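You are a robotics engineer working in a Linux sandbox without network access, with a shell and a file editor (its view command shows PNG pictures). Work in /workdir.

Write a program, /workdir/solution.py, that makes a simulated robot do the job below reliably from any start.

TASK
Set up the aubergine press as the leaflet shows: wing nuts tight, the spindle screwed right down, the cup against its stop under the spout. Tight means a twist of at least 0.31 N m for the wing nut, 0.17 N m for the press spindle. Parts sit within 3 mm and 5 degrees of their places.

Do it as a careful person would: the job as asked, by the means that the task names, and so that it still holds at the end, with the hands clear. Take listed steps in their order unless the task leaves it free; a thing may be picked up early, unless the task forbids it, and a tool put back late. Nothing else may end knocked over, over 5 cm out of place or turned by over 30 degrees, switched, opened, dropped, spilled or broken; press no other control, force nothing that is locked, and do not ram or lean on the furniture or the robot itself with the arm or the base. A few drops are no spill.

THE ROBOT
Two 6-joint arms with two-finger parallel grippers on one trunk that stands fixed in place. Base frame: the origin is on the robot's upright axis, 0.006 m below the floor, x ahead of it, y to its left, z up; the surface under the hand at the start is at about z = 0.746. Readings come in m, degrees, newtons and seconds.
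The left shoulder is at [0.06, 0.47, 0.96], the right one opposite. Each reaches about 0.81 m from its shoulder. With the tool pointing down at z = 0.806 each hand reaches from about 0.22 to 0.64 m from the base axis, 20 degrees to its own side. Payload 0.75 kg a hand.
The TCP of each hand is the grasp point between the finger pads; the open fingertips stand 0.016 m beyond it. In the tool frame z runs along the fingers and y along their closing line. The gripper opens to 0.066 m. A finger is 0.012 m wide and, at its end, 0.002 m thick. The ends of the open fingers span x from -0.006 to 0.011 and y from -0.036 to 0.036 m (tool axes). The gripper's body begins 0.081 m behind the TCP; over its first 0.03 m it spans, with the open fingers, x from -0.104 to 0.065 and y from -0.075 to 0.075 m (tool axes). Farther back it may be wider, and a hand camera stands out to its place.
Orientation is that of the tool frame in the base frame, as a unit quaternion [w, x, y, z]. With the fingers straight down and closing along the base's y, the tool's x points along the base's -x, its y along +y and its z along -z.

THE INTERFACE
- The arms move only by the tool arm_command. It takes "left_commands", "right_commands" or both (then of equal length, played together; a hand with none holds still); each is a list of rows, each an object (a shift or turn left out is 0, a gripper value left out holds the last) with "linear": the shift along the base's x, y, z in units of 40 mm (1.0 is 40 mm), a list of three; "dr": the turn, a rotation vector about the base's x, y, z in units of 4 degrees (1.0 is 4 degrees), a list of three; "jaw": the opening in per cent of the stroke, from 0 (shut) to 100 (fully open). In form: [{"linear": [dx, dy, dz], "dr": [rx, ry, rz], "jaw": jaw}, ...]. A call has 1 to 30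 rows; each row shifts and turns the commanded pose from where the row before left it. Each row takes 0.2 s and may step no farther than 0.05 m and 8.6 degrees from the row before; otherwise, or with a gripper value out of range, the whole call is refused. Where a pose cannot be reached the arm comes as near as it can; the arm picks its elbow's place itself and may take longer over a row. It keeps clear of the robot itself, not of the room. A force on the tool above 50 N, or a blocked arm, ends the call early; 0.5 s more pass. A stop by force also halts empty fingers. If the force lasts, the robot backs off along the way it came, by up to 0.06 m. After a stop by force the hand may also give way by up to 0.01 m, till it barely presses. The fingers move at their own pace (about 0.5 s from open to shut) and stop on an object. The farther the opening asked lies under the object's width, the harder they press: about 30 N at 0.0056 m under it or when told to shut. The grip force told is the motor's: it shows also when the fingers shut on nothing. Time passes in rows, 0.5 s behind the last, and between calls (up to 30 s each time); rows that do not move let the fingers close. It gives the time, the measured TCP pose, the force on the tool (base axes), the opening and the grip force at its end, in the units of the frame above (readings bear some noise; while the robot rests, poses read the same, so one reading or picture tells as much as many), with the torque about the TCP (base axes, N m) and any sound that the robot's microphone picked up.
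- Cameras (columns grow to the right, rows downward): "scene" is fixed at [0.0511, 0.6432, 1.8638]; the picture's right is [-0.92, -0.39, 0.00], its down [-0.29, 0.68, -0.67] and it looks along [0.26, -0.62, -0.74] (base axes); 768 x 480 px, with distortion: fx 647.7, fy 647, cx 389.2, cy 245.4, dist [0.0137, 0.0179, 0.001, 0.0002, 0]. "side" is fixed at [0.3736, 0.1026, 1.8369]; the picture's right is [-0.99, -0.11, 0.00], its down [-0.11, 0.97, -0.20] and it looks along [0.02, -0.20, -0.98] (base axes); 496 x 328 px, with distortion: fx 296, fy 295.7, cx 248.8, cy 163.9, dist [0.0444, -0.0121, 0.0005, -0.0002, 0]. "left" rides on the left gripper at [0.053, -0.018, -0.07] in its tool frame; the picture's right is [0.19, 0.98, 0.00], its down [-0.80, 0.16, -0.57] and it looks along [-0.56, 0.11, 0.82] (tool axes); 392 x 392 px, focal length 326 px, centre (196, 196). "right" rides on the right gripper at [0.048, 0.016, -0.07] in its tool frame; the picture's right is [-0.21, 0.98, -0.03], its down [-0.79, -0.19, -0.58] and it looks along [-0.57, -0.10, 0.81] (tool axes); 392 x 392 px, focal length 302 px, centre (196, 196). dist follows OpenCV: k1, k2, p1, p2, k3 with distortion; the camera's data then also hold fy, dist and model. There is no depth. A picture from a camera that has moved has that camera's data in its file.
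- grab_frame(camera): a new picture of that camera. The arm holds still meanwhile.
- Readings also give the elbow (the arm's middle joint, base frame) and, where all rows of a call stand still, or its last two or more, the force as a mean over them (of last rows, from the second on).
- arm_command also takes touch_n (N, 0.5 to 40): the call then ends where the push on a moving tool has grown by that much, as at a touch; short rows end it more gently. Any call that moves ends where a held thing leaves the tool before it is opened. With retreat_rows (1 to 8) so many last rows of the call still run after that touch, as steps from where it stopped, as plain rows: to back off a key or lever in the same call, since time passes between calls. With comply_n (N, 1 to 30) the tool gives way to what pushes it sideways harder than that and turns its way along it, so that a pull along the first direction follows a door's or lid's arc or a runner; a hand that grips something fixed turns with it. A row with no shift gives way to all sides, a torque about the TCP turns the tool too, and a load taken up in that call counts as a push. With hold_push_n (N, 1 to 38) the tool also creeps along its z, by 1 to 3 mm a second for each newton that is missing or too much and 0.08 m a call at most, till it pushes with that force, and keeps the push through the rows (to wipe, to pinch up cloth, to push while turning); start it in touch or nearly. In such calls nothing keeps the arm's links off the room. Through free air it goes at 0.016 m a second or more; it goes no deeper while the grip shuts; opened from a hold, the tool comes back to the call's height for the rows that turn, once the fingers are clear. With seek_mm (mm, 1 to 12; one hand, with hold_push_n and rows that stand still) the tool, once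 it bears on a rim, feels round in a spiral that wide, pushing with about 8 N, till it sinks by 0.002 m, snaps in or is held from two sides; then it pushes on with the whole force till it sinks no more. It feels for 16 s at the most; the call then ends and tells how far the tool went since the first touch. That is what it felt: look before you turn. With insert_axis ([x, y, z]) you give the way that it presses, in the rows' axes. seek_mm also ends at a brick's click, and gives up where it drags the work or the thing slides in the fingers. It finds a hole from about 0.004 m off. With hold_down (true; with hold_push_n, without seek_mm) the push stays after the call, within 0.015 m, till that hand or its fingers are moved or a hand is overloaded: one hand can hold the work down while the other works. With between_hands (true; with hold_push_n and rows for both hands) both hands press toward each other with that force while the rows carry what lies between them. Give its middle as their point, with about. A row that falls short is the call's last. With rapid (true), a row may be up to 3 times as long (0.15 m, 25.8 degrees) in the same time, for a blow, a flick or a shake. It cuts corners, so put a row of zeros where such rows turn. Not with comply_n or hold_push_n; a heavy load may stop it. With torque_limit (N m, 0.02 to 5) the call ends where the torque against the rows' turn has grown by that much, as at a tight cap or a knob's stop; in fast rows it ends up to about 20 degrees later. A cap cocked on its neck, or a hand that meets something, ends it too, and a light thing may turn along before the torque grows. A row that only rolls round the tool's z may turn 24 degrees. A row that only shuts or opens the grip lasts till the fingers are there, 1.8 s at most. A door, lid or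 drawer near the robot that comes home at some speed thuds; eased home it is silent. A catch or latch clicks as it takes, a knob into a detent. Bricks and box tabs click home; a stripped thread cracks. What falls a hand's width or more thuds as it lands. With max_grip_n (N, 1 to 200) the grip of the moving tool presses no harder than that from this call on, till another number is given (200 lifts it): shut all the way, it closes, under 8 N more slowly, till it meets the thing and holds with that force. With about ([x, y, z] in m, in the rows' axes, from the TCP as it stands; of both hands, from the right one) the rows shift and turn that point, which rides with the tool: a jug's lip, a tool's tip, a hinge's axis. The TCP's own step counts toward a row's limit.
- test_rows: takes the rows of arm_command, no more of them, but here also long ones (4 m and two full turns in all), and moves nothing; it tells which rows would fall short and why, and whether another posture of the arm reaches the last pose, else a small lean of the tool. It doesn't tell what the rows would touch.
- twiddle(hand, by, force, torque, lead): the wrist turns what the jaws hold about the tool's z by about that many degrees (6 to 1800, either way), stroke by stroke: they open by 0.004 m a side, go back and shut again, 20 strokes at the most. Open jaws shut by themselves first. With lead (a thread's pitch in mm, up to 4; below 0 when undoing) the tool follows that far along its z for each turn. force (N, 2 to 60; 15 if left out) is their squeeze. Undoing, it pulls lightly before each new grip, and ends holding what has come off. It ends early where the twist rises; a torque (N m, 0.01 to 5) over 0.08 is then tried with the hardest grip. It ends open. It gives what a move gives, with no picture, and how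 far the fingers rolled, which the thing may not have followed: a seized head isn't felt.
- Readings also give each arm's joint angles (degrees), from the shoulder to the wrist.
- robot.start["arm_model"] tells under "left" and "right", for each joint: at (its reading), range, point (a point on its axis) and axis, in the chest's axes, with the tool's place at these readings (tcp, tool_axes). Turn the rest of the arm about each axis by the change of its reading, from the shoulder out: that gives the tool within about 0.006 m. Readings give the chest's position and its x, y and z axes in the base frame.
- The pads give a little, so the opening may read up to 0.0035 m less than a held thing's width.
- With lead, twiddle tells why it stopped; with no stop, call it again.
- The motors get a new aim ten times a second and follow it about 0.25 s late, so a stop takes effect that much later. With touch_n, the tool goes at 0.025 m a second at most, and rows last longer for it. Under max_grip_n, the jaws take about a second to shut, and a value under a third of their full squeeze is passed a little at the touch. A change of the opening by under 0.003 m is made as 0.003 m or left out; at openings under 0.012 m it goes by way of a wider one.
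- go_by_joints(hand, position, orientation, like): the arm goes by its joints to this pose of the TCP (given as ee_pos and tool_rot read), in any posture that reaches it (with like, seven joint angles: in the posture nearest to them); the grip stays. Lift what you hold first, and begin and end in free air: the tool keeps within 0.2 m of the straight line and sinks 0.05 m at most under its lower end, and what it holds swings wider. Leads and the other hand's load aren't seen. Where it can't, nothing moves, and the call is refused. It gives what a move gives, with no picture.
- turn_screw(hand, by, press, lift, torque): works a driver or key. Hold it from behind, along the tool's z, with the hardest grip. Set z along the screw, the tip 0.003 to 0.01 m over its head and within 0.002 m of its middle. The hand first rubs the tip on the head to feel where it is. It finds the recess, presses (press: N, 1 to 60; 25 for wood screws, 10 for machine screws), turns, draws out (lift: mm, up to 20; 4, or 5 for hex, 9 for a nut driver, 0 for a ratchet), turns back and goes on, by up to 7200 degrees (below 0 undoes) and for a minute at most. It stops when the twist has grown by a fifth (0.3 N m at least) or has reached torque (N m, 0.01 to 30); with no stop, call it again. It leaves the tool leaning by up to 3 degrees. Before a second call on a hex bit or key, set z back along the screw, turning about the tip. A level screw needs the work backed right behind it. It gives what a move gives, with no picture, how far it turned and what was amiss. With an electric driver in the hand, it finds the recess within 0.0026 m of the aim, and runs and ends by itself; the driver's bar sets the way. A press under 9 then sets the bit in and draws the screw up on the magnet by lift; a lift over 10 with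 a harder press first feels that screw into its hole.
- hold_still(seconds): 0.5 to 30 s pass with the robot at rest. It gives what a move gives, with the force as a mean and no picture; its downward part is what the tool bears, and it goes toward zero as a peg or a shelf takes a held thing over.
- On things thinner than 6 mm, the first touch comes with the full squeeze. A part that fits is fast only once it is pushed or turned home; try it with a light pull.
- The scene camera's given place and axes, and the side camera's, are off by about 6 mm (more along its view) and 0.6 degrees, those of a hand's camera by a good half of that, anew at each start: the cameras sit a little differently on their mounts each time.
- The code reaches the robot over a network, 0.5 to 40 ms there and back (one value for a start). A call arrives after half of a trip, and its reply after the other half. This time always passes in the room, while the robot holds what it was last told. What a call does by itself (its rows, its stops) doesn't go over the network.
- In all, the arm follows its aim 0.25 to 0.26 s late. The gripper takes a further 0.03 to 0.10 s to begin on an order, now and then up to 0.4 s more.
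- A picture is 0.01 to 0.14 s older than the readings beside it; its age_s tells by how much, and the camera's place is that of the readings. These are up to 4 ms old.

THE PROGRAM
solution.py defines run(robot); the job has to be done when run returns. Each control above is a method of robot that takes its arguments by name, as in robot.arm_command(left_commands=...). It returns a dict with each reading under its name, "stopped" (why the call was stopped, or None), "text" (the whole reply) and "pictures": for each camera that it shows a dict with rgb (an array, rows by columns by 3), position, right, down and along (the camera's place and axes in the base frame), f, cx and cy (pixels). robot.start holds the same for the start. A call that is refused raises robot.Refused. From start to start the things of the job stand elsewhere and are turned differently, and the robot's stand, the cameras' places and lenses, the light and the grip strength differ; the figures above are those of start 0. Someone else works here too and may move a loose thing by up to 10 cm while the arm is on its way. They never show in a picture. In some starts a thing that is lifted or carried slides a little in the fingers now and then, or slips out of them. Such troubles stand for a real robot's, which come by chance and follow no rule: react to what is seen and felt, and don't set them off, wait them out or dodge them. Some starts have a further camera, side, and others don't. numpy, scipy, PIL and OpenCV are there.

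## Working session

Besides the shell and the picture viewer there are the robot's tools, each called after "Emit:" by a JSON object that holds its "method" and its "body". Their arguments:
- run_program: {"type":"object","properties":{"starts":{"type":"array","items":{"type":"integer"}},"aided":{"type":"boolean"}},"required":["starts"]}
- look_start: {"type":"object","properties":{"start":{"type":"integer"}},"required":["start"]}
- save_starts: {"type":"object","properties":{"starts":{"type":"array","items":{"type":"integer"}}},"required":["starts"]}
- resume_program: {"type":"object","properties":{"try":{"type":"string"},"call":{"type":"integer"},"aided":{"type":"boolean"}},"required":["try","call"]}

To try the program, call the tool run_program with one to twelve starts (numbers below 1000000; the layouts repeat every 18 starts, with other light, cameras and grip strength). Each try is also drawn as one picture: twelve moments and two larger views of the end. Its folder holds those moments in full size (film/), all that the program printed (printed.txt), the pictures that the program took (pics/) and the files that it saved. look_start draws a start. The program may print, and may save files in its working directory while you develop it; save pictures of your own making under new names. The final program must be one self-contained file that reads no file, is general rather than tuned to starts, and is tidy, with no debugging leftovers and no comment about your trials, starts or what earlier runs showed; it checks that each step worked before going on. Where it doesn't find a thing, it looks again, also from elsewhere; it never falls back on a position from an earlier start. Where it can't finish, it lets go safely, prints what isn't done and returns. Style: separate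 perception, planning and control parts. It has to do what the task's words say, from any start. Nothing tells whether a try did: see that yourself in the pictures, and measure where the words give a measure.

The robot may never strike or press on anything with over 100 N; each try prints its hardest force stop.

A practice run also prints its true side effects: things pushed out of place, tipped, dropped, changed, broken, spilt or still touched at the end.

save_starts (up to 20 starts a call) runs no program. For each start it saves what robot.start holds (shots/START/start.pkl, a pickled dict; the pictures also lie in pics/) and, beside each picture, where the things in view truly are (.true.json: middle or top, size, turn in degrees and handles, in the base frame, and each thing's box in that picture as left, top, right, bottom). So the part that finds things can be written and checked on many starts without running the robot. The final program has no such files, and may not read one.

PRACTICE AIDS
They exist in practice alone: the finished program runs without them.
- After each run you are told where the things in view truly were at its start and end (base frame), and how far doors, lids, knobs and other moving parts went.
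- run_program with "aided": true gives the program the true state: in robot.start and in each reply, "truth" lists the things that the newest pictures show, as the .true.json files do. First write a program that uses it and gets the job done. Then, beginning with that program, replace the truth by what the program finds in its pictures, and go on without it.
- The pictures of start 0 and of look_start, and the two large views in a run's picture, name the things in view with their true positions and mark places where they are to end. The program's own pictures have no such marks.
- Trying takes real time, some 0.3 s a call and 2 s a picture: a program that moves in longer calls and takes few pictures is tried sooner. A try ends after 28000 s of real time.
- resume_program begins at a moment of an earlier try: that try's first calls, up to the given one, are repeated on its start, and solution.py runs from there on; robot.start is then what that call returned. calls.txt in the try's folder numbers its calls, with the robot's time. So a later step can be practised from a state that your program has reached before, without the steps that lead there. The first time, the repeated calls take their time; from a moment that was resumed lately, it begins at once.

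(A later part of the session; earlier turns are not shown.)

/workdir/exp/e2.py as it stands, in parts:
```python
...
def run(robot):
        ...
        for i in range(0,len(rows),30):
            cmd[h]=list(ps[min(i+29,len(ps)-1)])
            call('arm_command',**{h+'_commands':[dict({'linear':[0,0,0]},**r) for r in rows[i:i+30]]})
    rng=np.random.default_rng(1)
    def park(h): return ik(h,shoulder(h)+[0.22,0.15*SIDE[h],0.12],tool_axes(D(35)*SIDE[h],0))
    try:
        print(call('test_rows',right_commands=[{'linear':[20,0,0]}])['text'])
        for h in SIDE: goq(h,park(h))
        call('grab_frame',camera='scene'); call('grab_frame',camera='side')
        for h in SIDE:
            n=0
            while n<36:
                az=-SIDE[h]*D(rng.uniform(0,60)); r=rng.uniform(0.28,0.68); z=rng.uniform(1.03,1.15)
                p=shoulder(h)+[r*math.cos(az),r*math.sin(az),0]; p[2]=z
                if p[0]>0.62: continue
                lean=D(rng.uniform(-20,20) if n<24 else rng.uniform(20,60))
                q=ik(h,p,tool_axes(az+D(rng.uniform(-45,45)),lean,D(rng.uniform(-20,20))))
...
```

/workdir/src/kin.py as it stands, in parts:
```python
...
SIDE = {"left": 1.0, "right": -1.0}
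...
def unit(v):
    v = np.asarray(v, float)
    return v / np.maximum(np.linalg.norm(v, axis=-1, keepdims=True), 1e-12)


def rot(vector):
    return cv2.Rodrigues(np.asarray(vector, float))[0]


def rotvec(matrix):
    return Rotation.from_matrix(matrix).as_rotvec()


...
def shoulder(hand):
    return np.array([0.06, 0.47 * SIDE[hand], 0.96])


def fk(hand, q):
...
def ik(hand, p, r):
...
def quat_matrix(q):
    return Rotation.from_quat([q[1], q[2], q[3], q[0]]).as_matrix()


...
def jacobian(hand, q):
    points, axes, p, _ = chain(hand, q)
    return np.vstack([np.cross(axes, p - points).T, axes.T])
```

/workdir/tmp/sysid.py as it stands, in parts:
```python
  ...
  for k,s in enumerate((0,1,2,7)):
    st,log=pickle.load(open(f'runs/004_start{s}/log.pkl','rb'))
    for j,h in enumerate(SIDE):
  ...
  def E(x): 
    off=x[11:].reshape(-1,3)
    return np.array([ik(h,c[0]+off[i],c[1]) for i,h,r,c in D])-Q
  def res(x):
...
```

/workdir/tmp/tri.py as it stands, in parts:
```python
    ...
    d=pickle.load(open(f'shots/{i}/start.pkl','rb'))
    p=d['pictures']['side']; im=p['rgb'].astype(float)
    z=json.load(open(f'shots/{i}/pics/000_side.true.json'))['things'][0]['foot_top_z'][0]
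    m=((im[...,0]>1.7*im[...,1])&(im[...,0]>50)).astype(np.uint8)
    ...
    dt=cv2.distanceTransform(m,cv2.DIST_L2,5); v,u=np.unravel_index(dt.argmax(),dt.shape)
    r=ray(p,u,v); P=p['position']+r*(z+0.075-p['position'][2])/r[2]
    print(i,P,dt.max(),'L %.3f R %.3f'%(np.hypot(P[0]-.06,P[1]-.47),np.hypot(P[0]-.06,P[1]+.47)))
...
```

```bash
cd /workdir; sed -i 's/    return np.array(\[ik(h,c\[0\]+off\[i\],c\[1\]) for i,h,r,c in D\])-Q/    return np.array([(lambda v:q+.3 if v is None else v)(ik(h,c[0]+off[i],c[1])) for (i,h,r,c),q in zip(D,Q)])-Q/' tmp/sysid.py; python3 tmp/sysid.py
```

```text
[  -2.634  -19.351  156.681    4.142 -125.589    0.251   -2.413   -4.547    4.491    0.153    0.096]
[[ 6.109  3.311  9.233]
 [ 4.358  2.369  0.769]
 [ 4.843 -2.786  6.473]
 [ 6.36   2.643  7.311]
 [ 5.709 -1.056  6.802]
 [ 4.884  1.431  4.519]
 [ 4.31   1.945  8.573]
 [ 5.846  4.346  1.787]]
[0.704 1.027 3.016 0.272 2.464 0.043]
init left [-0.757  0.29  -2.414 -0.1    1.224 -0.657] [ 0.     0.47  -4.131  0.08   0.044 -0.001] [ 0.035 -0.568 -2.471 -0.087 -2.727 -0.002]
init right [-0.112  0.702 -0.956 -0.1   -0.247 -0.012] [ 0.     0.27  -4.303  0.056  0.078 -0.   ] [ 0.005 -0.507  1.689 -0.063  0.462  0.   ]
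init left [-0.282  0.731 -2.357 -0.     0.826 -0.182] [ 0.     0.722 -4.425  0.075  0.062 -0.001] [ 0.013 -0.969 -2.022 -0.075 -1.872  0.   ]
init right [ 0.985 -1.032 -0.162  0.    -0.907  0.985] [ 0.     0.579 -4.408 -0.071  0.07   0.003] [-0.045 -0.23   3.967  0.071  1.918  0.002]
init left [-0.583  0.592 -2.182 -0.1    0.789 -0.483] [ 0.     0.763 -4.385  0.082  0.05  -0.001] [ 0.027 -0.963 -1.581 -0.089 -1.78  -0.001]
init right [-0.484  0.53  -1.645  0.     0.415 -0.384] [ 0.     0.799 -4.336  0.081  0.05  -0.001] [ 0.022 -0.978 -0.163 -0.081 -0.959 -0.001]
init left [-0.542  0.309 -2.234 -0.     1.125 -0.542] [ 0.     0.835 -4.178  0.079  0.047 -0.001] [ 0.025 -0.939 -1.93  -0.079 -2.513 -0.001]
init right [ 0.018  0.963 -1.589 -0.1   -0.174  0.118] [ 0.     0.601 -4.377  0.06   0.076 -0.001] [-0.001 -0.926  0.032 -0.067  0.305  0.001]
l [ 90  16 -18   3 -11 -12] g [ 0.    0.51 -4.42 -0.01  0.06  0.  ] fr [ 0.01 -0.72  0.83 -0.02  1.1  -0.  ]
l [-26   3  -3  -6  24 -18] g [ 0.    0.62 -4.36 -0.05  0.11  0.  ] fr [ 0.03 -0.96  0.36 -0.    0.56 -0.01]
l [-10  13 -30  -3 -11  49] g [ 0.    1.02 -4.13  0.01  0.04 -0.  ] fr [ 0.01 -1.44 -1.91 -0.07 -0.45  0.  ]
l [ -3 -14  18   7  13 -59] g [ 0.    0.76 -4.21 -0.06  0.08  0.  ] fr [ 0.02 -0.43  2.91  0.02  0.93 -0.01]
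l [ 34   7  -5  -8   8 -12] g [ 0.    0.86 -4.23 -0.08  0.09  0.01] fr [ 0.01 -0.98  2.26  0.04  1.13 -0.01]
l [  6 -21  33  10 -37  38] g [ 0.    0.08 -4.43 -0.01  0.05 -0.  ] fr [ 0.04  0.35  4.81  0.01  1.38 -0.  ]
l [ -5  12 -22  -4  38   9] g [ 0.    0.69 -4.23 -0.01  0.13 -0.  ] fr [ 0.03 -0.86  2.52 -0.07  0.1  -0.  ]
l [ -7  12  -3  -4  -2 -13] g [ 0.    0.79 -4.33 -0.04  0.14 -0.  ] fr [ 0.02 -0.92  1.97 -0.02  1.16 -0.  ]
l [-37  25 -41   4 -11  33] g [ 0.    0.75 -4.09  0.02  0.07  0.  ] fr [  0.01  -1.98 -16.27  -0.05  -6.11  -0.  ]
l [ 55 -20  38  -3   7 -47] g [ 0.    0.79 -4.36 -0.06  0.13  0.01] fr [ 0.02 -0.09  5.91 -0.01  1.4  -0.01]
l [-21 -18  19   6 -14  46] g [ 0.    0.5  -4.38  0.03  0.1  -0.  ] fr [ 0.03 -0.2   3.32 -0.07  0.9  -0.  ]
l [-34   7  -7  -3   3 -35] g [ 0.    0.66 -4.37 -0.04  0.11  0.  ] fr [ 0.   -1.16 -0.66 -0.02  0.12 -0.  ]
l [ 34  21 -26   2  -1   8] g [ 0.    0.73 -4.35 -0.02  0.1   0.  ] fr [ 0.   -0.95  0.03 -0.03  0.45 -0.  ]
l [ 13 -16  22   9 -15 -36] g [ 0.    0.67 -4.45 -0.04  0.04  0.  ] fr [ 0.01 -0.11  4.44  0.02  2.39 -0.  ]
l [-44  -2   4  -6  -5  16] g [ 0.    0.65 -4.44 -0.04  0.05 -0.  ] fr [ 0.01 -0.3   1.95  0.    1.05  0.01]
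l [ 30   3  -5   9   3 -10] g [ 0.    0.68 -4.44 -0.03  0.04  0.01] fr [ 0.02 -0.89  0.24  0.01  0.05 -0.01]
l [  7   6  -7 -20  28  26] g [ 0.    0.8  -4.35 -0.04  0.13 -0.  ] fr [ 0.01 -0.92  2.14 -0.02  0.88  0.  ]
l [-10  -3 -11  -1 -16  36] g [ 0.    0.91 -4.23  0.01  0.05 -0.  ] fr [ 0.03 -0.63 -2.55 -0.04 -1.27  0.  ]
l [-12 -19  41   8   3 -27] g [ 0.    0.45 -4.35 -0.01  0.13  0.  ] fr [ 0.02 -0.17  3.36 -0.03  0.02 -0.  ]
l [ 24   7  -8  11 -20 -24] g [ 0.    0.58 -4.42 -0.02  0.06  0.01] fr [ 0.02 -0.69  2.27 -0.    1.27 -0.01]
l [  6   3  -4 -13  -7  57] g [ 0.    0.61 -4.45  0.03  0.04  0.01] fr [ 0.02 -0.8   0.94 -0.05  0.17 -0.01]
l [-47  13 -20   3  18   1] g [ 0.    0.74 -4.41  0.04  0.07  0.  ] fr [ 0.01 -1.06 -0.88 -0.06 -0.7  -0.  ]
l [ -4 -27  15  -3  14  18] g [ 0.    0.39 -4.25  0.06  0.06  0.  ] fr [ 0.   -0.25  3.36 -0.09  0.44  0.  ]
l [ 41   4  13   4  -5 -45] g [ 0.    0.41 -4.37  0.01  0.12  0.  ] fr [ 0.02 -0.74  3.46 -0.04  0.36 -0.01]
l [-52  -3   6  29 -46 -43] g [ 0.    0.2  -4.5   0.03 -0.02  0.01] fr [-0.01  0.11  3.49 -0.06  3.14 -0.01]
l [ 17 -11   0 -13  32   7] g [ 0.   -0.21 -4.42 -0.    0.04  0.01] fr [-0.01  0.46  3.58 -0.04  1.35 -0.01]
l [-12 -19  42   8   3 -27] g [ 0.    0.46 -4.34 -0.01  0.13  0.  ] fr [-0.02 -0.3   1.23 -0.01 -0.7   0.  ]
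l [ 24   7  -8  11 -20 -24] g [ 0.    0.58 -4.41 -0.02  0.06  0.01] fr [-0.02 -0.98 -1.83 -0.03 -0.35 -0.01]
l [  6   3  -5 -14  -6  58] g [ 0.    0.61 -4.44  0.03  0.04  0.01] fr [ 0.   -1.08 -2.22 -0.05 -1.09 -0.01]
l [-46  12 -18   3  17   1] g [ 0.    0.73 -4.42  0.05  0.07  0.  ] fr [-0.   -1.37 -5.31 -0.06 -2.89 -0.  ]
l [ -4 -26  14  -3  14  18] g [ 0.    0.36 -4.28  0.06  0.06 -0.  ] fr [-0.03 -0.15  2.5  -0.08 -0.71  0.  ]
l [ 41   4  12   5  -5 -46] g [ 0.    0.43 -4.37  0.01  0.12  0.  ] fr [-0.01 -0.86  1.54 -0.03  0.25 -0.  ]
l [-51  -3   7  29 -46 -42] g [ 0.    0.2  -4.49  0.03 -0.02  0.01] fr [-0.03  0.13  2.61 -0.1   2.27 -0.  ]
l [ 18 -11   0 -13  32   8] g [ 0.   -0.24 -4.43 -0.    0.04  0.01] fr [-0.04  0.35  1.67 -0.03  1.56 -0.01]
l [  1  32 -38  -4  -8  -5] g [ 0.    0.74 -4.4  -0.02 -0.   -0.01] fr [-0.03 -1.02 -0.53 -0.05  1.18  0.01]
l [ 11 -41  54  33 -15 -32] g [ 0.   -0.86 -4.53  0.05 -0.03 -0.  ] fr [-0.04  0.94  3.   -0.05  2.76  0.01]
l [ -1  33 -15  11  -7 -29] g [ 0.    0.75 -4.3   0.04 -0.02 -0.02] fr [-0.02 -1.01 -0.65 -0.03  2.04  0.02]
l [ 11 -11   3 -26 -14  55] g [ 0.    0.31 -4.45  0.02 -0.03  0.  ] fr [-0.02 -0.04  1.25 -0.12  0.93  0.  ]
l [-22   5 -18 -19  29  19] g [ 0.    0.44 -4.47 -0.    0.02  0.  ] fr [-0.02 -0.86 -1.82 -0.06 -1.22 -0.  ]
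l [ -2  -6  23 -22 -33  54] g [ 0.    0.31 -4.39  0.02 -0.03  0.02] fr [-0.02 -0.09  1.91 -0.13  0.53 -0.01]
l [ 47  11 -13 -45  11  54] g [ 0.    0.55 -4.46 -0.04 -0.03  0.01] fr [ 0.   -0.96 -1.39  0.05 -0.1  -0.02]
```

```bash
cd /workdir; cat > tmp/t.py <<'E'
import sys,pickle,json; sys.path.insert(0,'src')
from kin import *
np.set_printoptions(precision=2,suppress=True,linewidth=200)
st,log=pickle.load(open(f'runs/004_start0/log.pkl','rb'))
for h in ('right',):
    R0=fk(h,np.radians(np.delete(st['arm_model'][h]['at'],2)))[1]; pq=0
    for n,kw,r,cmd in log:
        if n=='arm_command' and h+'_commands' in kw:
            q=np.radians(np.delete(r[h+'_joint angles'],2))
            Rc=cmd[h][1]@quat_matrix([0,0,1,0]).T@R0
            T=-jacobian(h,q).T@np.r_[r.get(h+'_mean force',r[h+'_force']),r[h+'_ft_torque']]
            print(np.degrees(q-pq).round().astype(int),np.degrees(ik(h,cmd[h][0],Rc)-q).round(1),T,((r[h+'_ee_pos']-cmd[h][0])*1e3).round(),'r %.2f'%np.linalg.norm((cmd[h][0]-shoulder(h))[:2]));pq=q
st,log=pickle.load(open(f'runs/003_start0/log.pkl','rb'))
h='right';p=np.array(st[h+'_ee_pos']);R=quat_matrix(st[h+'_tool_rot'])
for n,kw,r in log[:42]:
    if h+'_commands' in kw:
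        for w in kw[h+'_commands']: p=p+np.array(w['linear'])*.04; R=rot(np.radians(w['dr'])*4)@R
        q=np.radians(np.delete(r[h+'_joint angles'],2))
        T=-jacobian(h,q).T@np.r_[r.get(h+'_mean force',r[h+'_force']),r[h+'_ft_torque']]
        print(np.degrees(q),np.degrees(ik(h,p,R)-q),T)
E
python3 tmp/t.py
```

```text
[-34 -16 104   0  94   0] [ 0.3 -0.7  0.1 -0.4 -0.1  0.3] [-0.21 -0.02  3.57 -0.24  1.83 -0.1 ] [ 1. -1. -3.] r 0.27
[ 41  20 -21  -2 -15  -2] [ 0.4  0.5 -1.  -0.6  0.2  0.4] [ 0.15 -0.96 -3.85  0.06 -2.74  0.01] [-3. -2. -2.] r 0.43
[ -7   6 -15   7  40   7] [ 0.1  0.5 -0.5 -0.2  0.3  0.3] [-0.39 -0.73 -3.88  0.07 -1.89  0.01] [-1.  0. -0.] r 0.35
[ 45   6   5  -3 -22  17] [ 0.4  0.8 -0.7 -0.3  0.3  0.4] [ 0.22  2.17  1.9   0.   -0.03  0.09] [-0. -3.  2.] r 0.42
[  7 -34  25  11  -8 -58] [ 0.8 -1.2  0.5 -0.6 -0.6  0.1] [ 0.77  0.25  3.81  0.06  2.03 -0.04] [ 4.  2. -4.] r 0.30
[-16  38 -33  -4  17  54] [-0.1  0.5 -1.1 -0.3  0.7 -0. ] [-0.65 -1.41 -4.62  0.04 -2.69  0.06] [-2.  1. -1.] r 0.42
[-31 -26  19  -8  -4  15] [ 0.2 -1.2  0.5 -0.  -0.1  0.1] [-0.45  0.17  3.61 -0.15  2.43  0.07] [ 5. -0. -4.] r 0.32
[ 49  19 -28   1  14 -46] [ 0.3 -0.1  0.1 -0.7 -0.2 -0.4] [ 0.17 -1.37 -4.38  0.04 -2.67 -0.  ] [ 0. -0. -1.] r 0.39
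[-5  9 -5  3  3 21] [ 0.1  0.6 -0.9 -0.5  0.4  0.1] [-0.36 -1.66 -4.73  0.03 -3.05 -0.04] [-1. -1.  0.] r 0.41
[-28 -43  51 -12 -34   8] [ 0.  -0.7  0.3 -0.5 -0.2  0.3] [-0.61  0.22  3.66 -0.11  1.92  0.05] [ 2.  2. -3.] r 0.29
[  0  16 -14   8  18  -6] [ 0.3  0.6 -0.7 -0.3  0.5 -0.3] [ 0.22 -0.62 -3.65  0.2  -1.58 -0.05] [-1. -1.  0.] r 0.31
[25  7  1 -1 -6 -7] [ 0.5  0.8 -0.1 -0.7  0.1 -0.1] [ 0.2   1.58  1.58 -0.02 -0.25 -0.01] [-1. -1.  4.] r 0.34
[-33  22 -29   1  -1 -11] [ 0.2  0.7 -1.4 -0.6  0.1  0.2] [-0.14 -1.75 -5.08  0.03 -3.87 -0.04] [-5. -1. -2.] r 0.48
[ 14 -11   7   2   9  41] [ 0.1 -1.5 -0.2  0.3  0.6 -0. ] [ 0.37  0.42  4.68  0.21  3.87 -0.  ] [  5.   1. -12.] r 0.40
[-13   2 -13  -1  11  -6] [-0.3  0.6 -1.3 -0.2  0.9 -0.6] [-0.17 -1.4  -4.41  0.1  -2.78 -0.1 ] [-1.  2. -2.] r 0.40
[ -6   8   1  -1 -16 -32] [ 0.2  0.4 -0.7 -0.7 -0.1 -0. ] [-0.34  0.13 -1.81 -0.19 -2.02 -0.01] [-3. -0. -1.] r 0.47
[ 48   5 -16   0  16  30] [ 0.4  0.1 -0.7 -0.2  0.7  0.1] [ 0.09 -1.95 -4.28  0.13 -3.43 -0.02] [ 3. -1. -2.] r 0.46
[ -4 -27  38   0  -9 -12] [-0.2 -1.3  0.1 -0.2 -0.1 -0.4] [-0.31  0.06  3.98 -0.34  2.43  0.  ] [ 1.  4. -7.] r 0.34
[-51  -6   6   1   2  13] [ 0.1 -1.1 -0.  -0.1  0.6  0.2] [-0.09 -0.04  3.76 -0.11  2.83  0.04] [ 5. -0. -6.] r 0.30
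[  6  -2   5  -6 -16  16] [ 0.3 -1.1  0.2 -0.2 -0.1  0.2] [0.12 0.21 4.08 0.19 2.42 0.06] [ 3. -0. -5.] r 0.34
[ 40  30 -30   6  22 -54] [ 0.5  0.3 -0.5 -0.6 -0.1 -0.3] [ 0.11 -1.22 -4.1   0.18 -2.66 -0.09] [-0. -2.  0.] r 0.41
[  0 -20  18   2 -17 -21] [ 0.6 -1.7  0.7 -0.7 -1.  -0.2] [ 0.47  0.28  4.36  0.18  2.85 -0.07] [ 3.  2. -8.] r 0.37
[-14 -20  22   8 -11 -25] [ 0.4 -1.6  1.1 -0.6 -1.5  0.1] [ 0.09  0.18  3.82 -0.33  2.14 -0.03] [ 2.  2. -2.] r 0.30
[ 22  32 -20  -5 -10  50] [ 0.4  0.4 -1.  -0.8 -0.1  0.5] [-0.01 -1.21 -4.65  0.14 -3.35  0.03] [-1. -4. -2.] r 0.47
[-52  20 -37 -11  43 -21] [ 0.3 -0.1 -0.2 -1.1 -0.1 -0.2] [-0.05 -0.45 -1.93 -0.18 -1.79 -0.01] [ 0.  1. -2.] r 0.45
[  5  -2  -1   6 -30  35] [ 0.4 -2.1 -0.7 -0.5 -0.1  0.3] [ 0.35 -2.46 -0.67  0.25  0.56  0.03] [  4.  -1. -25.] r 0.55
[ 33   9  -5   7 -13 -33] [ 0.5 -0.4 -0.2 -0.9 -0.1  0.2] [-0.37 -0.82 -2.75  0.04 -3.02 -0.  ] [ 1. -1. -6.] r 0.62
[-19 -28  29  -9  -5  33] [ 0.2 -1.6 -0.4 -0.7  0.3  0.5] [-0.42  1.22  5.48 -0.19  3.96  0.02] [  5.   3. -17.] r 0.51
[ 12 -34  50  21 -22 -53] [ 0.8 -1.4  0.6 -1.4 -1.   1.1] [ 0.78  0.22  3.87 -0.08  2.06  0.07] [ 3.  1. -6.] r 0.36
[  4  29 -18 -42 -26  58] [ 0.4  0.3 -1.  -1.3  0.4  1.3] [ 1.32  0.18 -3.38 -0.12 -2.19 -0.07] [-1. -3. -6.] r 0.55
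[-25   1   2 -36  13  55] [-0.   0.1 -0.2 -0.1  0.9  0.3] [ 0.13  1.98  1.18  0.23 -0.13 -0.05] [ 1.  2. -1.] r 0.54
[31 -4  2  7 17 -1] [ 0.3 -1.5 -0.5  0.2  0.9 -0.1] [-1.4  -1.08  3.2   0.62  2.72  0.01] [  4.   1. -14.] r 0.47
[ 14  11 -28  27  13 -23] [ 0.2  0.5 -1.3  0.   0.7 -0.2] [ 1.64 -1.9  -5.2  -0.3  -3.7  -0.02] [ 0. -3. -3.] r 0.53
[  4  -3  16   4 -28  -3] [ 0.2 -1.8 -0.7 -0.1  0.9 -0.2] [-0.51 -0.43  4.23  0.23  2.61 -0.02] [  2.   3. -21.] r 0.55
[-39   0  -8  -7  15  -6] [ 0.1 -1.  -0.8 -0.7  0.7  0.4] [ 0.09 -2.9  -3.27 -0.49 -1.05  0.01] [  1.   2. -15.] r 0.54
[ 21 -38  33   7  15  23] [-0.2 -0.8 -0.   0.5  0.2 -0.2] [-0.3   0.04  3.52  0.6   2.58  0.09] [ 3.  1. -3.] r 0.30
[ -8  40 -39  -1   1 -10] [-0.   0.3 -1.1 -0.1  0.9 -0.2] [ 0.58 -1.6  -4.95 -0.51 -3.05 -0.03] [-1. -1. -3.] r 0.51
[-70 -31  31  20  23 -47] [ 0.3 -0.8  0.5 -0.5 -0.3  0.1] [-0.27 -0.19  2.44 -0.14  2.03 -0.05] [ 3. -1. -1.] r 0.27
[ 36.5 -10.6  87.9   0.  103.2  36.4] [ 0.01  0.02 -0.11  0.02  0.   -0.  ] [0.24 0.27 1.32 0.07 0.41 0.06]
[ 36.5 -10.6  87.9   0.  103.2  36.4] [ 0.01  0.02 -0.11  0.02  0.   -0.  ] [0.29 0.36 1.68 0.14 0.61 0.06]
[ 36.5 -10.6  87.9   0.  103.2  36.4] [ 0.01  0.02 -0.11  0.02  0.   -0.  ] [0.23 0.36 1.61 0.07 0.59 0.07]
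[34.6 15.3 72.5  0.5 83.  -0.4] [ 0.07  0.74 -1.35 -0.44 -0.19  0.07] [-0.45 -1.43 -4.73 -0.2  -3.4  -0.02]
[40.5 30.2 60.3 -0.1 45.8  0.5] [ 0.27  0.47 -1.63 -0.66 -0.14  0.58] [ 0.29 -0.89 -4.07 -0.01 -3.16 -0.05]
[40.5 30.2 60.3 -0.1 45.   0.5] [ 0.27  0.47 -1.63 -0.66  0.66  0.58] [ 0.48  1.42 -0.16  0.12 -0.81  0.  ]
[40.5 30.2 60.3 -0.1 45.   0.5] [ 0.27  0.47 -1.63 -0.66  0.66  0.58] [ 0.19  1.14 -0.47  0.05 -0.96  0.03]
[40.5 30.2 60.3 -0.1 45.   0.5] [ 0.27  0.47 -1.63 -0.66  0.66  0.58] [ 0.27  1.07 -0.52  0.05 -0.99 -0.01]
[40.5 30.5 59.9 -0.1 45.   0.5] [ 0.27  0.69 -2.09 -0.65  1.01  0.57] [-0.2  -1.93 -5.51  0.01 -3.64  0.01]
[40.5 31.2 58.9  0.  45.2  0.5] [ 0.26  0.51 -1.97 -0.75  1.17  0.55] [-0.6  -1.87 -5.72 -0.07 -3.76  0.03]
[40.5 31.7 58.   0.  45.6  0.4] [ 0.26  0.53 -1.96 -0.74  1.14  0.64] [ 0.35 -1.72 -5.27  0.13 -3.51  0.02]
[40.5 32.3 57.   0.  46.   0.4] [ 0.26  0.47 -1.88 -0.73  1.11  0.63] [ 0.05 -0.92 -4.86  0.05 -3.47  0.02]
[40.5 32.6 56.5  0.  46.3  0.4] [ 0.25  0.71 -2.31 -0.72  1.2   0.62] [-0.12 -2.11 -5.6   0.08 -3.73  0.05]
[40.5 33.5 55.   0.  46.9  0.4] [ 0.25  0.37 -1.76 -0.72  1.    0.61] [ 0.1  -2.07 -5.64  0.05 -3.84  0.  ]
[40.5 33.9 54.3  0.  47.1  0.4] [ 0.25  0.53 -2.03 -0.71  1.21  0.6 ] [ 0.23 -2.07 -5.58  0.08 -3.79  0.03]
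[40.5 34.2 53.6  0.  47.5  0.4] [ 0.25  0.8  -2.33 -0.7   1.23  0.59] [ 0.02 -2.09 -5.82  0.05 -4.06  0.04]
[40.5 34.2 53.7  0.  47.5  0.4] [ 0.25  0.23 -1.43 -0.71  0.81  0.6 ] [ 0.55  3.16  3.2   0.07  1.44 -0.03]
[40.5 34.3 54.9  0.  47.1  0.4] [ 0.25 -0.43 -1.66 -0.72  0.8   0.61] [0.19 2.1  3.89 0.06 2.33 0.  ]
[40.5 34.3 55.7  0.  46.8  0.4] [ 0.25 -0.99 -1.51 -0.72  0.7   0.62] [-0.14  0.92  4.23 -0.02  3.    0.02]
[40.5 34.3 56.4  0.  46.5  0.4] [ 0.26 -1.53 -1.28 -0.73  0.61  0.63] [0.17 1.14 5.12 0.06 3.65 0.  ]
[40.5 34.3 56.9  0.  46.3  0.4] [ 0.26 -2.07 -0.86 -0.74  0.44  0.64] [0.23 0.08 5.16 0.08 4.01 0.02]
[40.5 33.7 58.   0.  45.8  0.4] [ 0.26 -1.99 -1.07 -0.75  0.57  0.65] [-1.11  0.5   5.22 -0.21  3.85  0.02]
[40.5 33.2 58.8  0.  45.4  0.4] [ 0.27 -2.01 -0.99 -0.75  0.61  0.67] [0.03 0.42 5.4  0.05 3.98 0.03]
[40.5 32.7 59.5  0.  45.3  0.4] [ 0.27 -2.03 -0.83 -0.76  0.36  0.68] [ 0.49  0.84  5.63  0.11  4.01 -0.01]
[40.5 32.2 60.3  0.  45.   0.4] [ 0.27 -2.03 -0.78 -0.77  0.32  0.69] [-0.13  0.22  5.13  0.01  3.78  0.02]
[40.5 31.7 61.2  0.  44.6  0.4] [ 0.28 -2.03 -0.85 -0.78  0.38  0.7 ] [ 0.5   0.11  4.81  0.09  3.52 -0.  ]
[40.5 31.3 62.   0.  44.2  0.4] [ 0.28 -2.12 -0.83 -0.78  0.46  0.71] [ 1.08  0.6   5.34  0.19  3.75 -0.03]
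[40.5 30.8 62.7  0.  43.8  0.4] [ 0.28 -2.11 -0.73 -0.79  0.54  0.72] [ 0.19  0.48  5.2   0.03  3.65 -0.01]
[40.5 30.7 62.8  0.  43.8  0.4] [ 0.28 -1.52 -1.63 -0.78  0.86  0.71] [-0.27 -1.19  0.93 -0.02  0.99  0.01]
[40.5 30.7 62.3  0.  43.9  0.3] [ 0.28 -1.03 -1.95 -0.78  1.08  0.8 ] [-0.62 -3.36 -3.65 -0.06 -1.56  0.04]
[40.5 30.7 61.8  0.  44.1  0.3] [ 0.27 -0.53 -2.28 -0.77  1.22  0.79] [-0.05 -3.31 -4.12  0.03 -1.95  0.03]
[40.5 30.7 60.6  0.  44.6  0.4] [ 0.27 -0.03 -1.93 -0.76  1.06  0.68] [ 0.26 -2.69 -4.66  0.08 -2.61 -0.  ]
[40.5 30.7 60.5  0.  44.7  0.4] [ 0.5  -0.02 -1.84 -0.99  0.97  0.99] [ 1.09 -1.17 -2.82  0.15 -1.7  -0.07]
[40.8 30.7 60.4 -0.3 44.7  0.7] [ 0.42 -0.01 -1.76 -0.91  0.98  1.01] [ 0.71 -2.78 -5.32  0.1  -3.12  0.01]
[41.  30.7 60.4 -0.4 44.7  0.9] [ 0.45  0.   -1.78 -1.03  0.99  1.13] [ 0.26 -1.1  -3.26  0.   -2.14 -0.03]
[41.2 30.7 60.4 -0.6 44.7  1.2] [ 0.48  0.02 -1.8  -1.06  1.01  1.15] [ 1.11 -1.43 -3.41  0.18 -2.15 -0.02]
[41.5 30.7 60.4 -0.9 44.7  1.6] [ 0.41  0.03 -1.83 -0.98  1.03  1.06] [ 1.05 -0.11 -0.75  0.19 -0.56  0.01]
[41.7 30.7 60.4 -1.1 44.7  2. ] [ 0.43  0.05 -1.86 -1.01  1.05  0.98] [ 0.41 -0.   -0.01  0.   -0.04 -0.04]
```

```bash
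cd /workdir; cat > tmp/sfm.py <<'E'
import sys,pickle,json,time; sys.path.insert(0,'src')
from kin import *
import scipy.sparse as sp
from scipy.sparse.csgraph import connected_components
np.set_printoptions(precision=2,suppress=True,linewidth=200)
s=int(sys.argv[1])
st,log=pickle.load(open(f'runs/004_start{s}/log.pkl','rb'))
zt=[t for t in st['truth'] if t['name']=='press basket'][0]['foot_top_z'][0] if isinstance(st['truth'],list) else None
V=[];last=st;prev=st
for n,kw,r,cmd in log:
    if n=='arm_command': prev=last;last=r
    if n=='grab_frame':
        c=kw['camera'];p=r['pictures'][c]
        v=dict(c=c,p=p,R=np.array([p['right'],p['down'],p['along']]).T,t=np.array(p['position']))
        u,_,w=np.linalg.svd(v['R']); v['R']=u@w
        if c in SIDE: v['q']=np.radians(np.delete(last[c+'_joint angles'],2)); v['dq']=v['q']-np.radians(np.delete(prev[c+'_joint angles'],2))
        V.append(v)
sift=cv2.SIFT_create(1500,3,0.004,12,1.6,True)
t0=time.time()
for v in V:
    p=v['p'];g=cv2.cvtColor(p['rgb'],cv2.COLOR_RGB2GRAY)
    m=np.full(g.shape,255,np.uint8)
    if v['c'] in SIDE:
        mx=np.percentile([cv2.cvtColor(w['p']['rgb'],cv2.COLOR_RGB2GRAY) for w in V if w['c']==v['c']],60,axis=0) if 'mx'+v['c'] not in globals() else globals()['mx'+v['c']]
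        globals()['mx'+v['c']]=mx
        m=cv2.erode((mx>65).astype(np.uint8)*255,np.ones((17,17)))
    k,d=sift.detectAndCompute(g,m)
    d=np.sqrt(d/d.sum(1,keepdims=True))
    K=np.array([[p['f'],0,p['cx']],[0,p.get('fy',p['f']),p['cy']],[0,0,1.]])
    v['x']=cv2.undistortPoints(np.array([a.pt for a in k])[:,None]+0.5,K,np.array(p.get('dist',np.zeros(5)),float))[:,0]; v['d']=d
print('sift',time.time()-t0,[len(v['x']) for v in V][:10])
off=np.cumsum([0]+[len(v['x']) for v in V]); E=[]
for i,a in enumerate(V):
    for j,b in enumerate(V[:i]):
        if a['R'][:,2]@b['R'][:,2]<0.3: continue
        S=a['d']@b['d'].T; k=S.argmax(1); ar=np.arange(len(k)); s1=S[ar,k]; back=S.argmax(0); S[ar,k]=0; s2=S.max(1)
        ok=np.nonzero((1-s1<0.6*(1-s2))&(back[k]==ar))[0]
        if len(ok)<10: continue
        ra=unit(np.c_[a['x'][ok],np.ones(len(ok))]@a['R'].T); rb=unit(np.c_[b['x'][k[ok]],np.ones(len(ok))]@b['R'].T)
        bl=b['t']-a['t']; e=np.abs((np.cross(unit(bl),ra)*rb).sum(1))
        ok=ok[e<0.09+0.01/np.linalg.norm(bl)]
        if len(ok)<10: continue
        _,m=cv2.findEssentialMat(a['x'][ok],b['x'][k[ok]],np.eye(3),cv2.USAC_FAST,0.99,1.0/330)
        if m is None or m.sum()<9: continue
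        ok=ok[m[:,0]>0]; E.append(np.c_[off[i]+ok,off[j]+k[ok]])
E=np.vstack(E); print('match',time.time()-t0,len(E))
n,lab=connected_components(sp.coo_matrix((np.ones(len(E)),E.T),shape=(off[-1],)*2),directed=False)
cam=np.repeat(np.arange(len(V)),np.diff(off)); X=np.vstack([v['x'] for v in V])
keep=np.bincount(lab)[lab]>=3
cam,X,lab=cam[keep],X[keep],np.unique(lab[keep],return_inverse=True)[1]
R=np.array([v['R'] for v in V]);T=np.array([v['t'] for v in V]);R0,T0=R.copy(),T.copy();F=np.array([v['p']['f'] for v in V])
ray=unit(np.einsum('nij,nj->ni',R[cam],np.c_[X,np.ones(len(X))])); A=np.eye(3)-ray[:,:,None]*ray[:,None]
N=lab.max()+1; AA=np.zeros((N,3,3));bb=np.zeros((N,3)); np.add.at(AA,lab,A+3e-3*np.eye(3)); np.add.at(bb,lab,np.einsum('nij,nj->ni',A,T[cam])+3e-3*(T[cam]+ray*0.7))
P=np.linalg.solve(AA,bb[...,None])[...,0]; P0=P.copy()
def skew(v): 
    S=np.zeros(v.shape+(3,)); S[:,0,1]=-v[:,2];S[:,0,2]=v[:,1];S[:,1,2]=-v[:,0]; return S-S.transpose(0,2,1)
for it in range(60):
    d=P[lab]-T[cam]; c=np.einsum('nji,nj->ni',R[cam],d); z=np.maximum(c[:,2],0.05)
    r=(c[:,:2]/z[:,None]-X)*F[cam,None]; e=np.linalg.norm(r,axis=1)
    sc=max(0.5,20*0.8**it); w=np.sqrt(1/(1+(e/sc)**2))/min(sc,5)*(c[:,2]>0.05)
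    J=np.zeros((len(X),2,3));J[:,0,0]=J[:,1,1]=1/z;J[:,:,2]=-c[:,:2]/z[:,None]**2
    Jp=(J*(F[cam]*w)[:,None,None])@R[cam].transpose(0,2,1); Jc=np.concatenate([-Jp,Jp@skew(d)],2); r=r*w[:,None]
    Hp=np.tile(np.eye(3)*1.,(N,1,1));gp=np.zeros((N,3));np.add.at(Hp,lab,Jp.transpose(0,2,1)@Jp);np.add.at(gp,lab,np.einsum('nki,nk->ni',Jp,r))
    if it>25:
        if it==26:
            sel=(P[:,0]>.25)&(P[:,0]<.85)&(abs(P[:,2]-zt)<.04)&(abs(P[:,1])<.6); pl=least_squares(lambda a:np.c_[P[sel,:2],np.ones(sel.sum())]@a-P[sel,2],[0,0,zt],loss='cauchy',f_scale=.002).x
            tab=sel&(abs(np.c_[P[:,:2],np.ones(N)]@pl-P[:,2])<.0015); print('plane',pl*1e3,tab.sum())
        Hp[tab,2,2]+=1e5; gp[tab,2]+=1e5*(P[tab,2]-zt)
    Hc=np.zeros((len(V),6,6));gc=np.zeros((len(V),6));np.add.at(Hc,cam,Jc.transpose(0,2,1)@Jc);np.add.at(gc,cam,np.einsum('nki,nk->ni',Jc,r))
    info=Hc.copy()
    pw=np.array([[1/.02]*3+[1/.06]*3 if v['c'] in SIDE else [1/.004]*3+[1/.005]*3 for v in V])**2
    Hc+=pw[:,:,None]*np.eye(6); gc+=pw*np.c_[T-T0,rotvec(R@R0.transpose(0,2,1))]
    W=Jc.transpose(0,2,1)@Jp
    ii=(cam[:,None,None]*6+np.arange(6)[:,None]+0*np.arange(3)).ravel(); jj=(lab[:,None,None]*3+0*np.arange(6)[:,None]+np.arange(3)).ravel()
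    Hi=np.linalg.inv(Hp+1e-4*np.trace(Hp,axis1=1,axis2=2)[:,None,None]*np.eye(3)*(it<20))
    Wm=sp.csr_matrix((W.ravel(),(ii,jj)),shape=(6*len(V),3*N)); Ym=sp.csr_matrix(((W@Hi[lab]).ravel(),(ii,jj)),shape=Wm.shape)
    S=sp.block_diag(Hc).toarray()-(Ym@Wm.T).toarray()
    dc=-np.linalg.solve(S,gc.ravel()-Ym@gp.ravel()); dp=-np.einsum('nij,nj->ni',Hi,gp+(Wm.T@dc).reshape(-1,3)); dc=dc.reshape(-1,6)
    P+=np.clip(dp,-.2,.2);T+=dc[:,:3];R=Rotation.from_rotvec(dc[:,3:]).as_matrix()@R
print('ba',time.time()-t0,N,len(X),np.median(e),(e<1).mean())
out=[]
for i,v in enumerate(V):
    sd=np.sqrt(np.diag(np.linalg.inv(Hc[i])))
    if len(sys.argv)>2: print(v['c'][:2],((cam==i)&(e<1)).sum(),((T[i]-T0[i])*1e3).round(1),np.degrees(rotvec(R[i]@R0[i].T)),(sd[:3]*1e3).round(1),np.degrees(v.get('q',0)).round())
    out.append(dict(c=v['c'],q=v.get('q'),dq=v.get('dq'),R0=R0[i],T0=T0[i],R=R[i],T=T[i],info=info[i],n=((cam==i)&(e<1)).sum()))
pickle.dump(out,open(f'tmp/sfm{s}.pkl','wb'))
E
python3 tmp/sfm.py 0 v
```

```text
sift 2.666008472442627 [1500, 1500, 1340, 1354, 1266, 1312, 1329, 1311, 1354, 1342]
match 11.166428327560425 52367
plane [ -2.92   3.06 753.63] 2021
ba 16.44687056541443 4911 28143 0.2599763216326579 0.7960416444586575
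sc 304 [-2.  4.  2.] [-0.02  0.26  0.27] [0.5 0.4 0.5] 0.0
si 111 [-0.5 -0.9  1.7] [ 0.19 -0.07 -0.01] [1.3 1.3 1. ] 0.0
le 369 [ 2.7 -6.4 -3.8] [-0.22 -0.28 -1.23] [0.2 0.2 0.2] [ 55.  -0.  86.   3.  82. -12.]
le 466 [ 2.4 -4.4 -4.9] [-0.81  0.05 -1.28] [0.2 0.2 0.2] [ 29.   2.  83.  -3. 107. -30.]
le 304 [-1.7  0.9 -2.8] [-0.09 -0.23 -1.43] [0.4 0.6 0.5] [19. 16. 53. -6. 95. 19.]
le 521 [ 3.  -4.  -4.3] [-0.69 -0.31 -1.45] [0.1 0.1 0.1] [ 16.   2.  71.   1. 109. -40.]
le 309 [ 2.4 -9.4 -5.9] [-0.47  0.3  -1.46] [0.5 0.3 0.2] [ 50.   8.  66.  -7. 117. -51.]
le 332 [ 2.5 -7.1 -3.6] [-0.19 -0.36 -1.2 ] [0.2 0.2 0.3] [ 56. -12.  99.   3.  80. -13.]
le 495 [ 2.1 -4.3 -5.2] [-0.6   0.29 -1.4 ] [0.3 0.3 0.2] [ 51.  -0.  76.  -2. 117.  -4.]
le 550 [ 2.3 -4.1 -5.5] [-0.74  0.39 -1.29] [0.3 0.2 0.1] [ 44.  11.  73.  -6. 115. -17.]
le 224 [-1.9  0.  -0.7] [-0.19 -0.02 -1.44] [0.1 0.1 0.2] [  7.  36.  32.  -2. 104.  16.]
le 296 [ 2.5 -8.5 -5.9] [-0.31  0.59 -1.26] [0.5 0.3 0.2] [ 62.  17.  70.  -5. 112. -31.]
le 504 [ 0.6 -1.9 -4.3] [-0.58 -0.03 -1.27] [0.2 0.2 0.1] [41. -2. 89.  1. 98. 15.]
le 499 [ 1.  -0.4 -4.3] [-0.92 -0.33 -1.27] [0.2 0.3 0.2] [  7.   5.  82.  -1. 101. -20.]
le 325 [ 2.5 -3.3 -4.6] [-0.53 -0.07 -1.35] [0.2 0.2 0.2] [ 41.  26.  56.   0. 100. -12.]
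le 199 [ 2.3 -9.6 -4.2] [-0.46 -0.33 -1.2 ] [0.5 0.2 0.3] [ 53.  10.  78.   9.  84. -48.]
le 449 [ 2.3 -1.8 -2.7] [-0.44 -0.48 -1.19] [0.2 0.2 0.2] [ 10.   8.  82.   3.  79. -31.]
le 293 [ 3.1 -7.  -3.9] [-0.56 -0.48 -1.12] [0.2 0.1 0.2] [ 39.  12.  76.  13.  82. -42.]
le 508 [ 2.3 -4.  -5.1] [-0.62  0.43 -1.26] [0.1 0.1 0.1] [ 46.  17.  70.  -8. 110. -15.]
le 382 [-0.7 -0.8 -3.3] [-0.01 -0.16 -1.44] [0.3 0.4 0.3] [36. 14. 58. -8. 94. 21.]
le 479 [ 1.1 -1.5 -3.9] [-0.9  -0.05 -1.17] [0.2 0.2 0.2] [24. -4. 99. -1. 98. -6.]
le 284 [ 3.  -7.2 -4.3] [-0.47 -0.37 -1.1 ] [0.2 0.1 0.2] [ 48.   3.  92.  10.  78. -30.]
le 393 [ 1.  -1.2 -4.8] [-0.09 -0.29 -1.17] [0.2 0.2 0.3] [54.  6. 87. -3. 71. 28.]
le 251 [-4.5  1.3 -2.4] [-0.53 -0.32 -1.26] [0.3 0.3 0.3] [ 7. 18. 68. -1. 89. 29.]
le 156 [-5.7 -0.3 -1.9] [-0.51 -0.19 -1.44] [0.9 0.6 0.9] [  3.  -9.  83.  -4. 103.  47.]
le 425 [ 1.9 -2.9 -4.5] [-0.7   0.09 -1.21] [0.2 0.3 0.2] [44. -5. 96.  1. 98.  2.]
le 179 [-0.7 -0.9 -0.4] [ 0.33 -1.09 -0.43] [0.4 0.4 0.3] [ -7.  -7. 102.  30.  52. -41.]
le 496 [ 3.2 -3.3 -2.8] [-0.47 -0.82 -1.09] [0.2 0.2 0.2] [ 10. -18. 102.  17.  84. -34.]
le 243 [ 2.3 -2.7 -0.5] [-0.03 -0.75 -1.09] [0.4 0.4 0.4] [ 11.  13.  64.  13.  76. -38.]
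le 227 [ 4.8 -6.3 -0.6] [-0.35 -1.28 -0.37] [0.5 0.3 0.3] [ 22. -28. 118.  46.  62. -69.]
le 200 [ 4.5 -6.3  0.1] [-0.3  -1.3  -0.16] [0.4 0.3 0.2] [ 21.   5. 102.  56.  54. -97.]
le 279 [ 4.3 -3.4 -1.6] [-0.   -1.07 -0.5 ] [0.4 0.3 0.3] [ 32.  -6. 106.  31.  41. -43.]
le 384 [ 1.9 -2.2 -1.9] [-0.1  -0.75 -1.  ] [0.3 0.3 0.3] [ 10.  -1.  87.  12.  71. -24.]
le 122 [-3.8  1.7 -1.7] [ 0.29 -0.41 -0.78] [0.3 0.5 0.3] [  9.  -8. 111. -10.  37.  29.]
le 171 [-2.4  0.6 -3.9] [ 1.05 -0.11 -0.71] [0.2 0.1 0.1] [ 56.   3.  99. -54.  47.  83.]
le 263 [-3.8 -0.3 -4.8] [ 0.82 -0.03 -0.99] [0.2 0.4 0.3] [ 61.  -8. 106. -38.  61.  85.]
le 71 [-5.3  1.4 -3.1] [ 0.08  0.25 -1.23] [0.7 0.5 0.6] [ 18.  30.  48. -24.  81.  58.]
le 34 [-6.7  3.8 -2.8] [ 0.54  0.29 -0.96] [0.7 0.7 0.3] [ 30.  12.  80. -47.  58.  48.]
ri 273 [ 2.2 -1.3 -7.2] [-4.47 -0.16  0.02] [0.3 0.3 0.3] [ 7.  3. 83. -2. 79. -1.]
ri 298 [-1.5  1.8 -9.8] [-5.04  0.48 -0.74] [0.3 0.3 0.2] [ -1.  10.  68.   5. 119.   6.]
ri 389 [  0.   -1.2 -10.8] [-3.76 -2.95  0.03] [0.1 0.2 0.1] [44. 16. 72.  2. 97. 23.]
ri 232 [ 4.3  0.9 -7.9] [-3.57 -3.1  -0.53] [0.5 0.3 0.4] [ 51. -18.  98.  12.  89. -35.]
ri 372 [ -1.9   0.6 -11.8] [-4.39 -2.32 -0.23] [0.2 0.2 0.1] [ 35.  20.  65.   8. 106.  20.]
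ri 330 [ -0.4  -3.2 -10. ] [-4.52 -0.12 -0.69] [0.3 0.4 0.3] [  4.  -6.  84.  -0. 102.  34.]
ri 424 [-0.4  2.7 -8.8] [-3.22 -3.36 -1.55] [0.2 0.2 0.2] [ 54.  13.  56.   0. 116. -12.]
ri 491 [ -2.    2.1 -10.8] [-3.58 -3.14 -1.29] [0.2 0.2 0.1] [ 48.  22.  50.   3. 119.   8.]
ri 240 [ 4.  -4.9 -7.1] [-4.05 -1.39 -0.44] [0.3 0.4 0.4] [ 20. -21. 101.  -9.  85.  17.]
ri 409 [ 1.  -2.5 -9.5] [-4.59 -1.39 -0.45] [0.2 0.3 0.2] [ 21.  -5.  87.  -0. 103.  11.]
ri 399 [ 1.9 -1.6 -9.2] [-3.76 -3.23  0.2 ] [0.2 0.2 0.1] [46.  2. 88. -1. 98.  4.]
ri 270 [-0.4  1.9 -8. ] [-4.83 -0.67 -0.29] [0.3 0.3 0.3] [13. 24. 60.  1. 96. -7.]
ri 361 [ -0.9  -0.4 -11.7] [-4.36 -1.8  -0.56] [0.3 0.2 0.2] [ 27.  14.  67.   3. 105.  35.]
ri 379 [ -0.5   1.4 -10.7] [-4.4  -0.75 -1.48] [0.3 0.3 0.2] [ 14.  15.  54.   2. 116.  28.]
ri 309 [-0.   1.7 -8.5] [-4.71 -0.22 -0.69] [0.2 0.2 0.2] [  8.  23.  55.   1. 101.  -4.]
ri 423 [ -1.2   1.7 -11.3] [-2.85 -3.18 -1.78] [0.2 0.2 0.2] [ 55.  28.  39.   1. 116.  26.]
ri 458 [  2.1  -0.2 -10.3] [-3.31 -3.29 -0.88] [0.2 0.2 0.2] [ 52.   1.  76.   1. 107.  14.]
ri 344 [ -0.9  -2.  -10.2] [-4.72  0.24 -0.74] [0.3 0.4 0.2] [  1.  -5.  83.   2. 109.  27.]
ri 287 [ 0.3 -4.2 -9.6] [-4.34 -0.43 -0.45] [0.3 0.3 0.2] [ 7. -7. 88. -4. 94. 43.]
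ri 378 [-1.9  1.8 -8.7] [-3.91 -3.34 -0.57] [0.2 0.2 0.1] [ 47.  23.  58.   2. 115. -11.]
ri 361 [ 1.6  1.5 -7.6] [-3.66 -3.12 -0.74] [0.3 0.2 0.3] [ 47.   3.  75.   3.  99. -32.]
ri 262 [ 3.4  0.8 -6.8] [-4.41 -2.01 -0.57] [0.4 0.2 0.3] [ 33. -18.  97.  12.  87. -57.]
ri 272 [ 1.2  0.9 -9.6] [-3.18 -3.23  0.37] [0.3 0.2 0.2] [54. 14. 77.  6. 77. -6.]
ri 257 [-1.3  4.7 -6.1] [-5.09  0.1  -0.97] [0.3 0.3 0.1] [  2.  34.  41.  -5. 121. -28.]
ri 150 [ 0.8  3.1 -8.8] [-4.2  -0.14 -1.15] [0.4 0.3 0.2] [ 7. 32. 40.  1. 91.  8.]
ri 166 [-1.4  5.3 -7.6] [-3.72 -2.14 -0.85] [0.3 0.2 0.3] [ 40.  41.  35.   8.  78. -25.]
ri 226 [ 2.3  2.  -8.1] [-3.95 -1.07 -0.65] [0.4 0.5 0.4] [20. 13. 64. -1. 73.  8.]
ri 144 [ 2.7  2.3 -7.7] [-4.08 -1.73  0.79] [0.3 0.3 0.3] [ 33. -21. 114.  20.  51. -45.]
ri 124 [ 1.9  5.5 -4. ] [-3.14 -1.99  1.85] [0.4 0.3 0.3] [ 37.   7.  96. -22.  26.  13.]
ri 40 [ 6.   3.9 -1.2] [-3.49 -1.25  2.27] [1.2 0.5 0.5] [ 12.   9.  97. -58.  38.  67.]
ri 227 [ 4.   1.8 -0.6] [-2.47 -3.1   1.91] [0.2 0.3 0.2] [ 43.   4. 100. -51.  56.  66.]
ri 210 [ 2.6  1.1 -5.4] [-2.09 -3.37  0.09] [0.2 0.4 0.3] [ 58.  15.  71. -24.  68.  44.]
ri 175 [ 0.8  2.9 -6.8] [-1.91 -3.17  1.47] [0.2 0.3 0.2] [ 62.  12.  87. -20.  41.  41.]
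ri 157 [ 2.5  1.  -3.9] [-3.67 -1.68  0.77] [0.2 0.3 0.2] [ 22.  13.  79. -26.  55.  34.]
ri 235 [ 6.2 -3.3 -7. ] [-2.85 -2.94  0.25] [0.2 0.4 0.3] [ 43. -26. 112. -19.  70.  57.]
ri 234 [ 1.6 -0.4 -6.4] [-3.29 -2.48  0.26] [0.2 0.3 0.2] [ 36.  15.  73. -20.  71.  47.]
```

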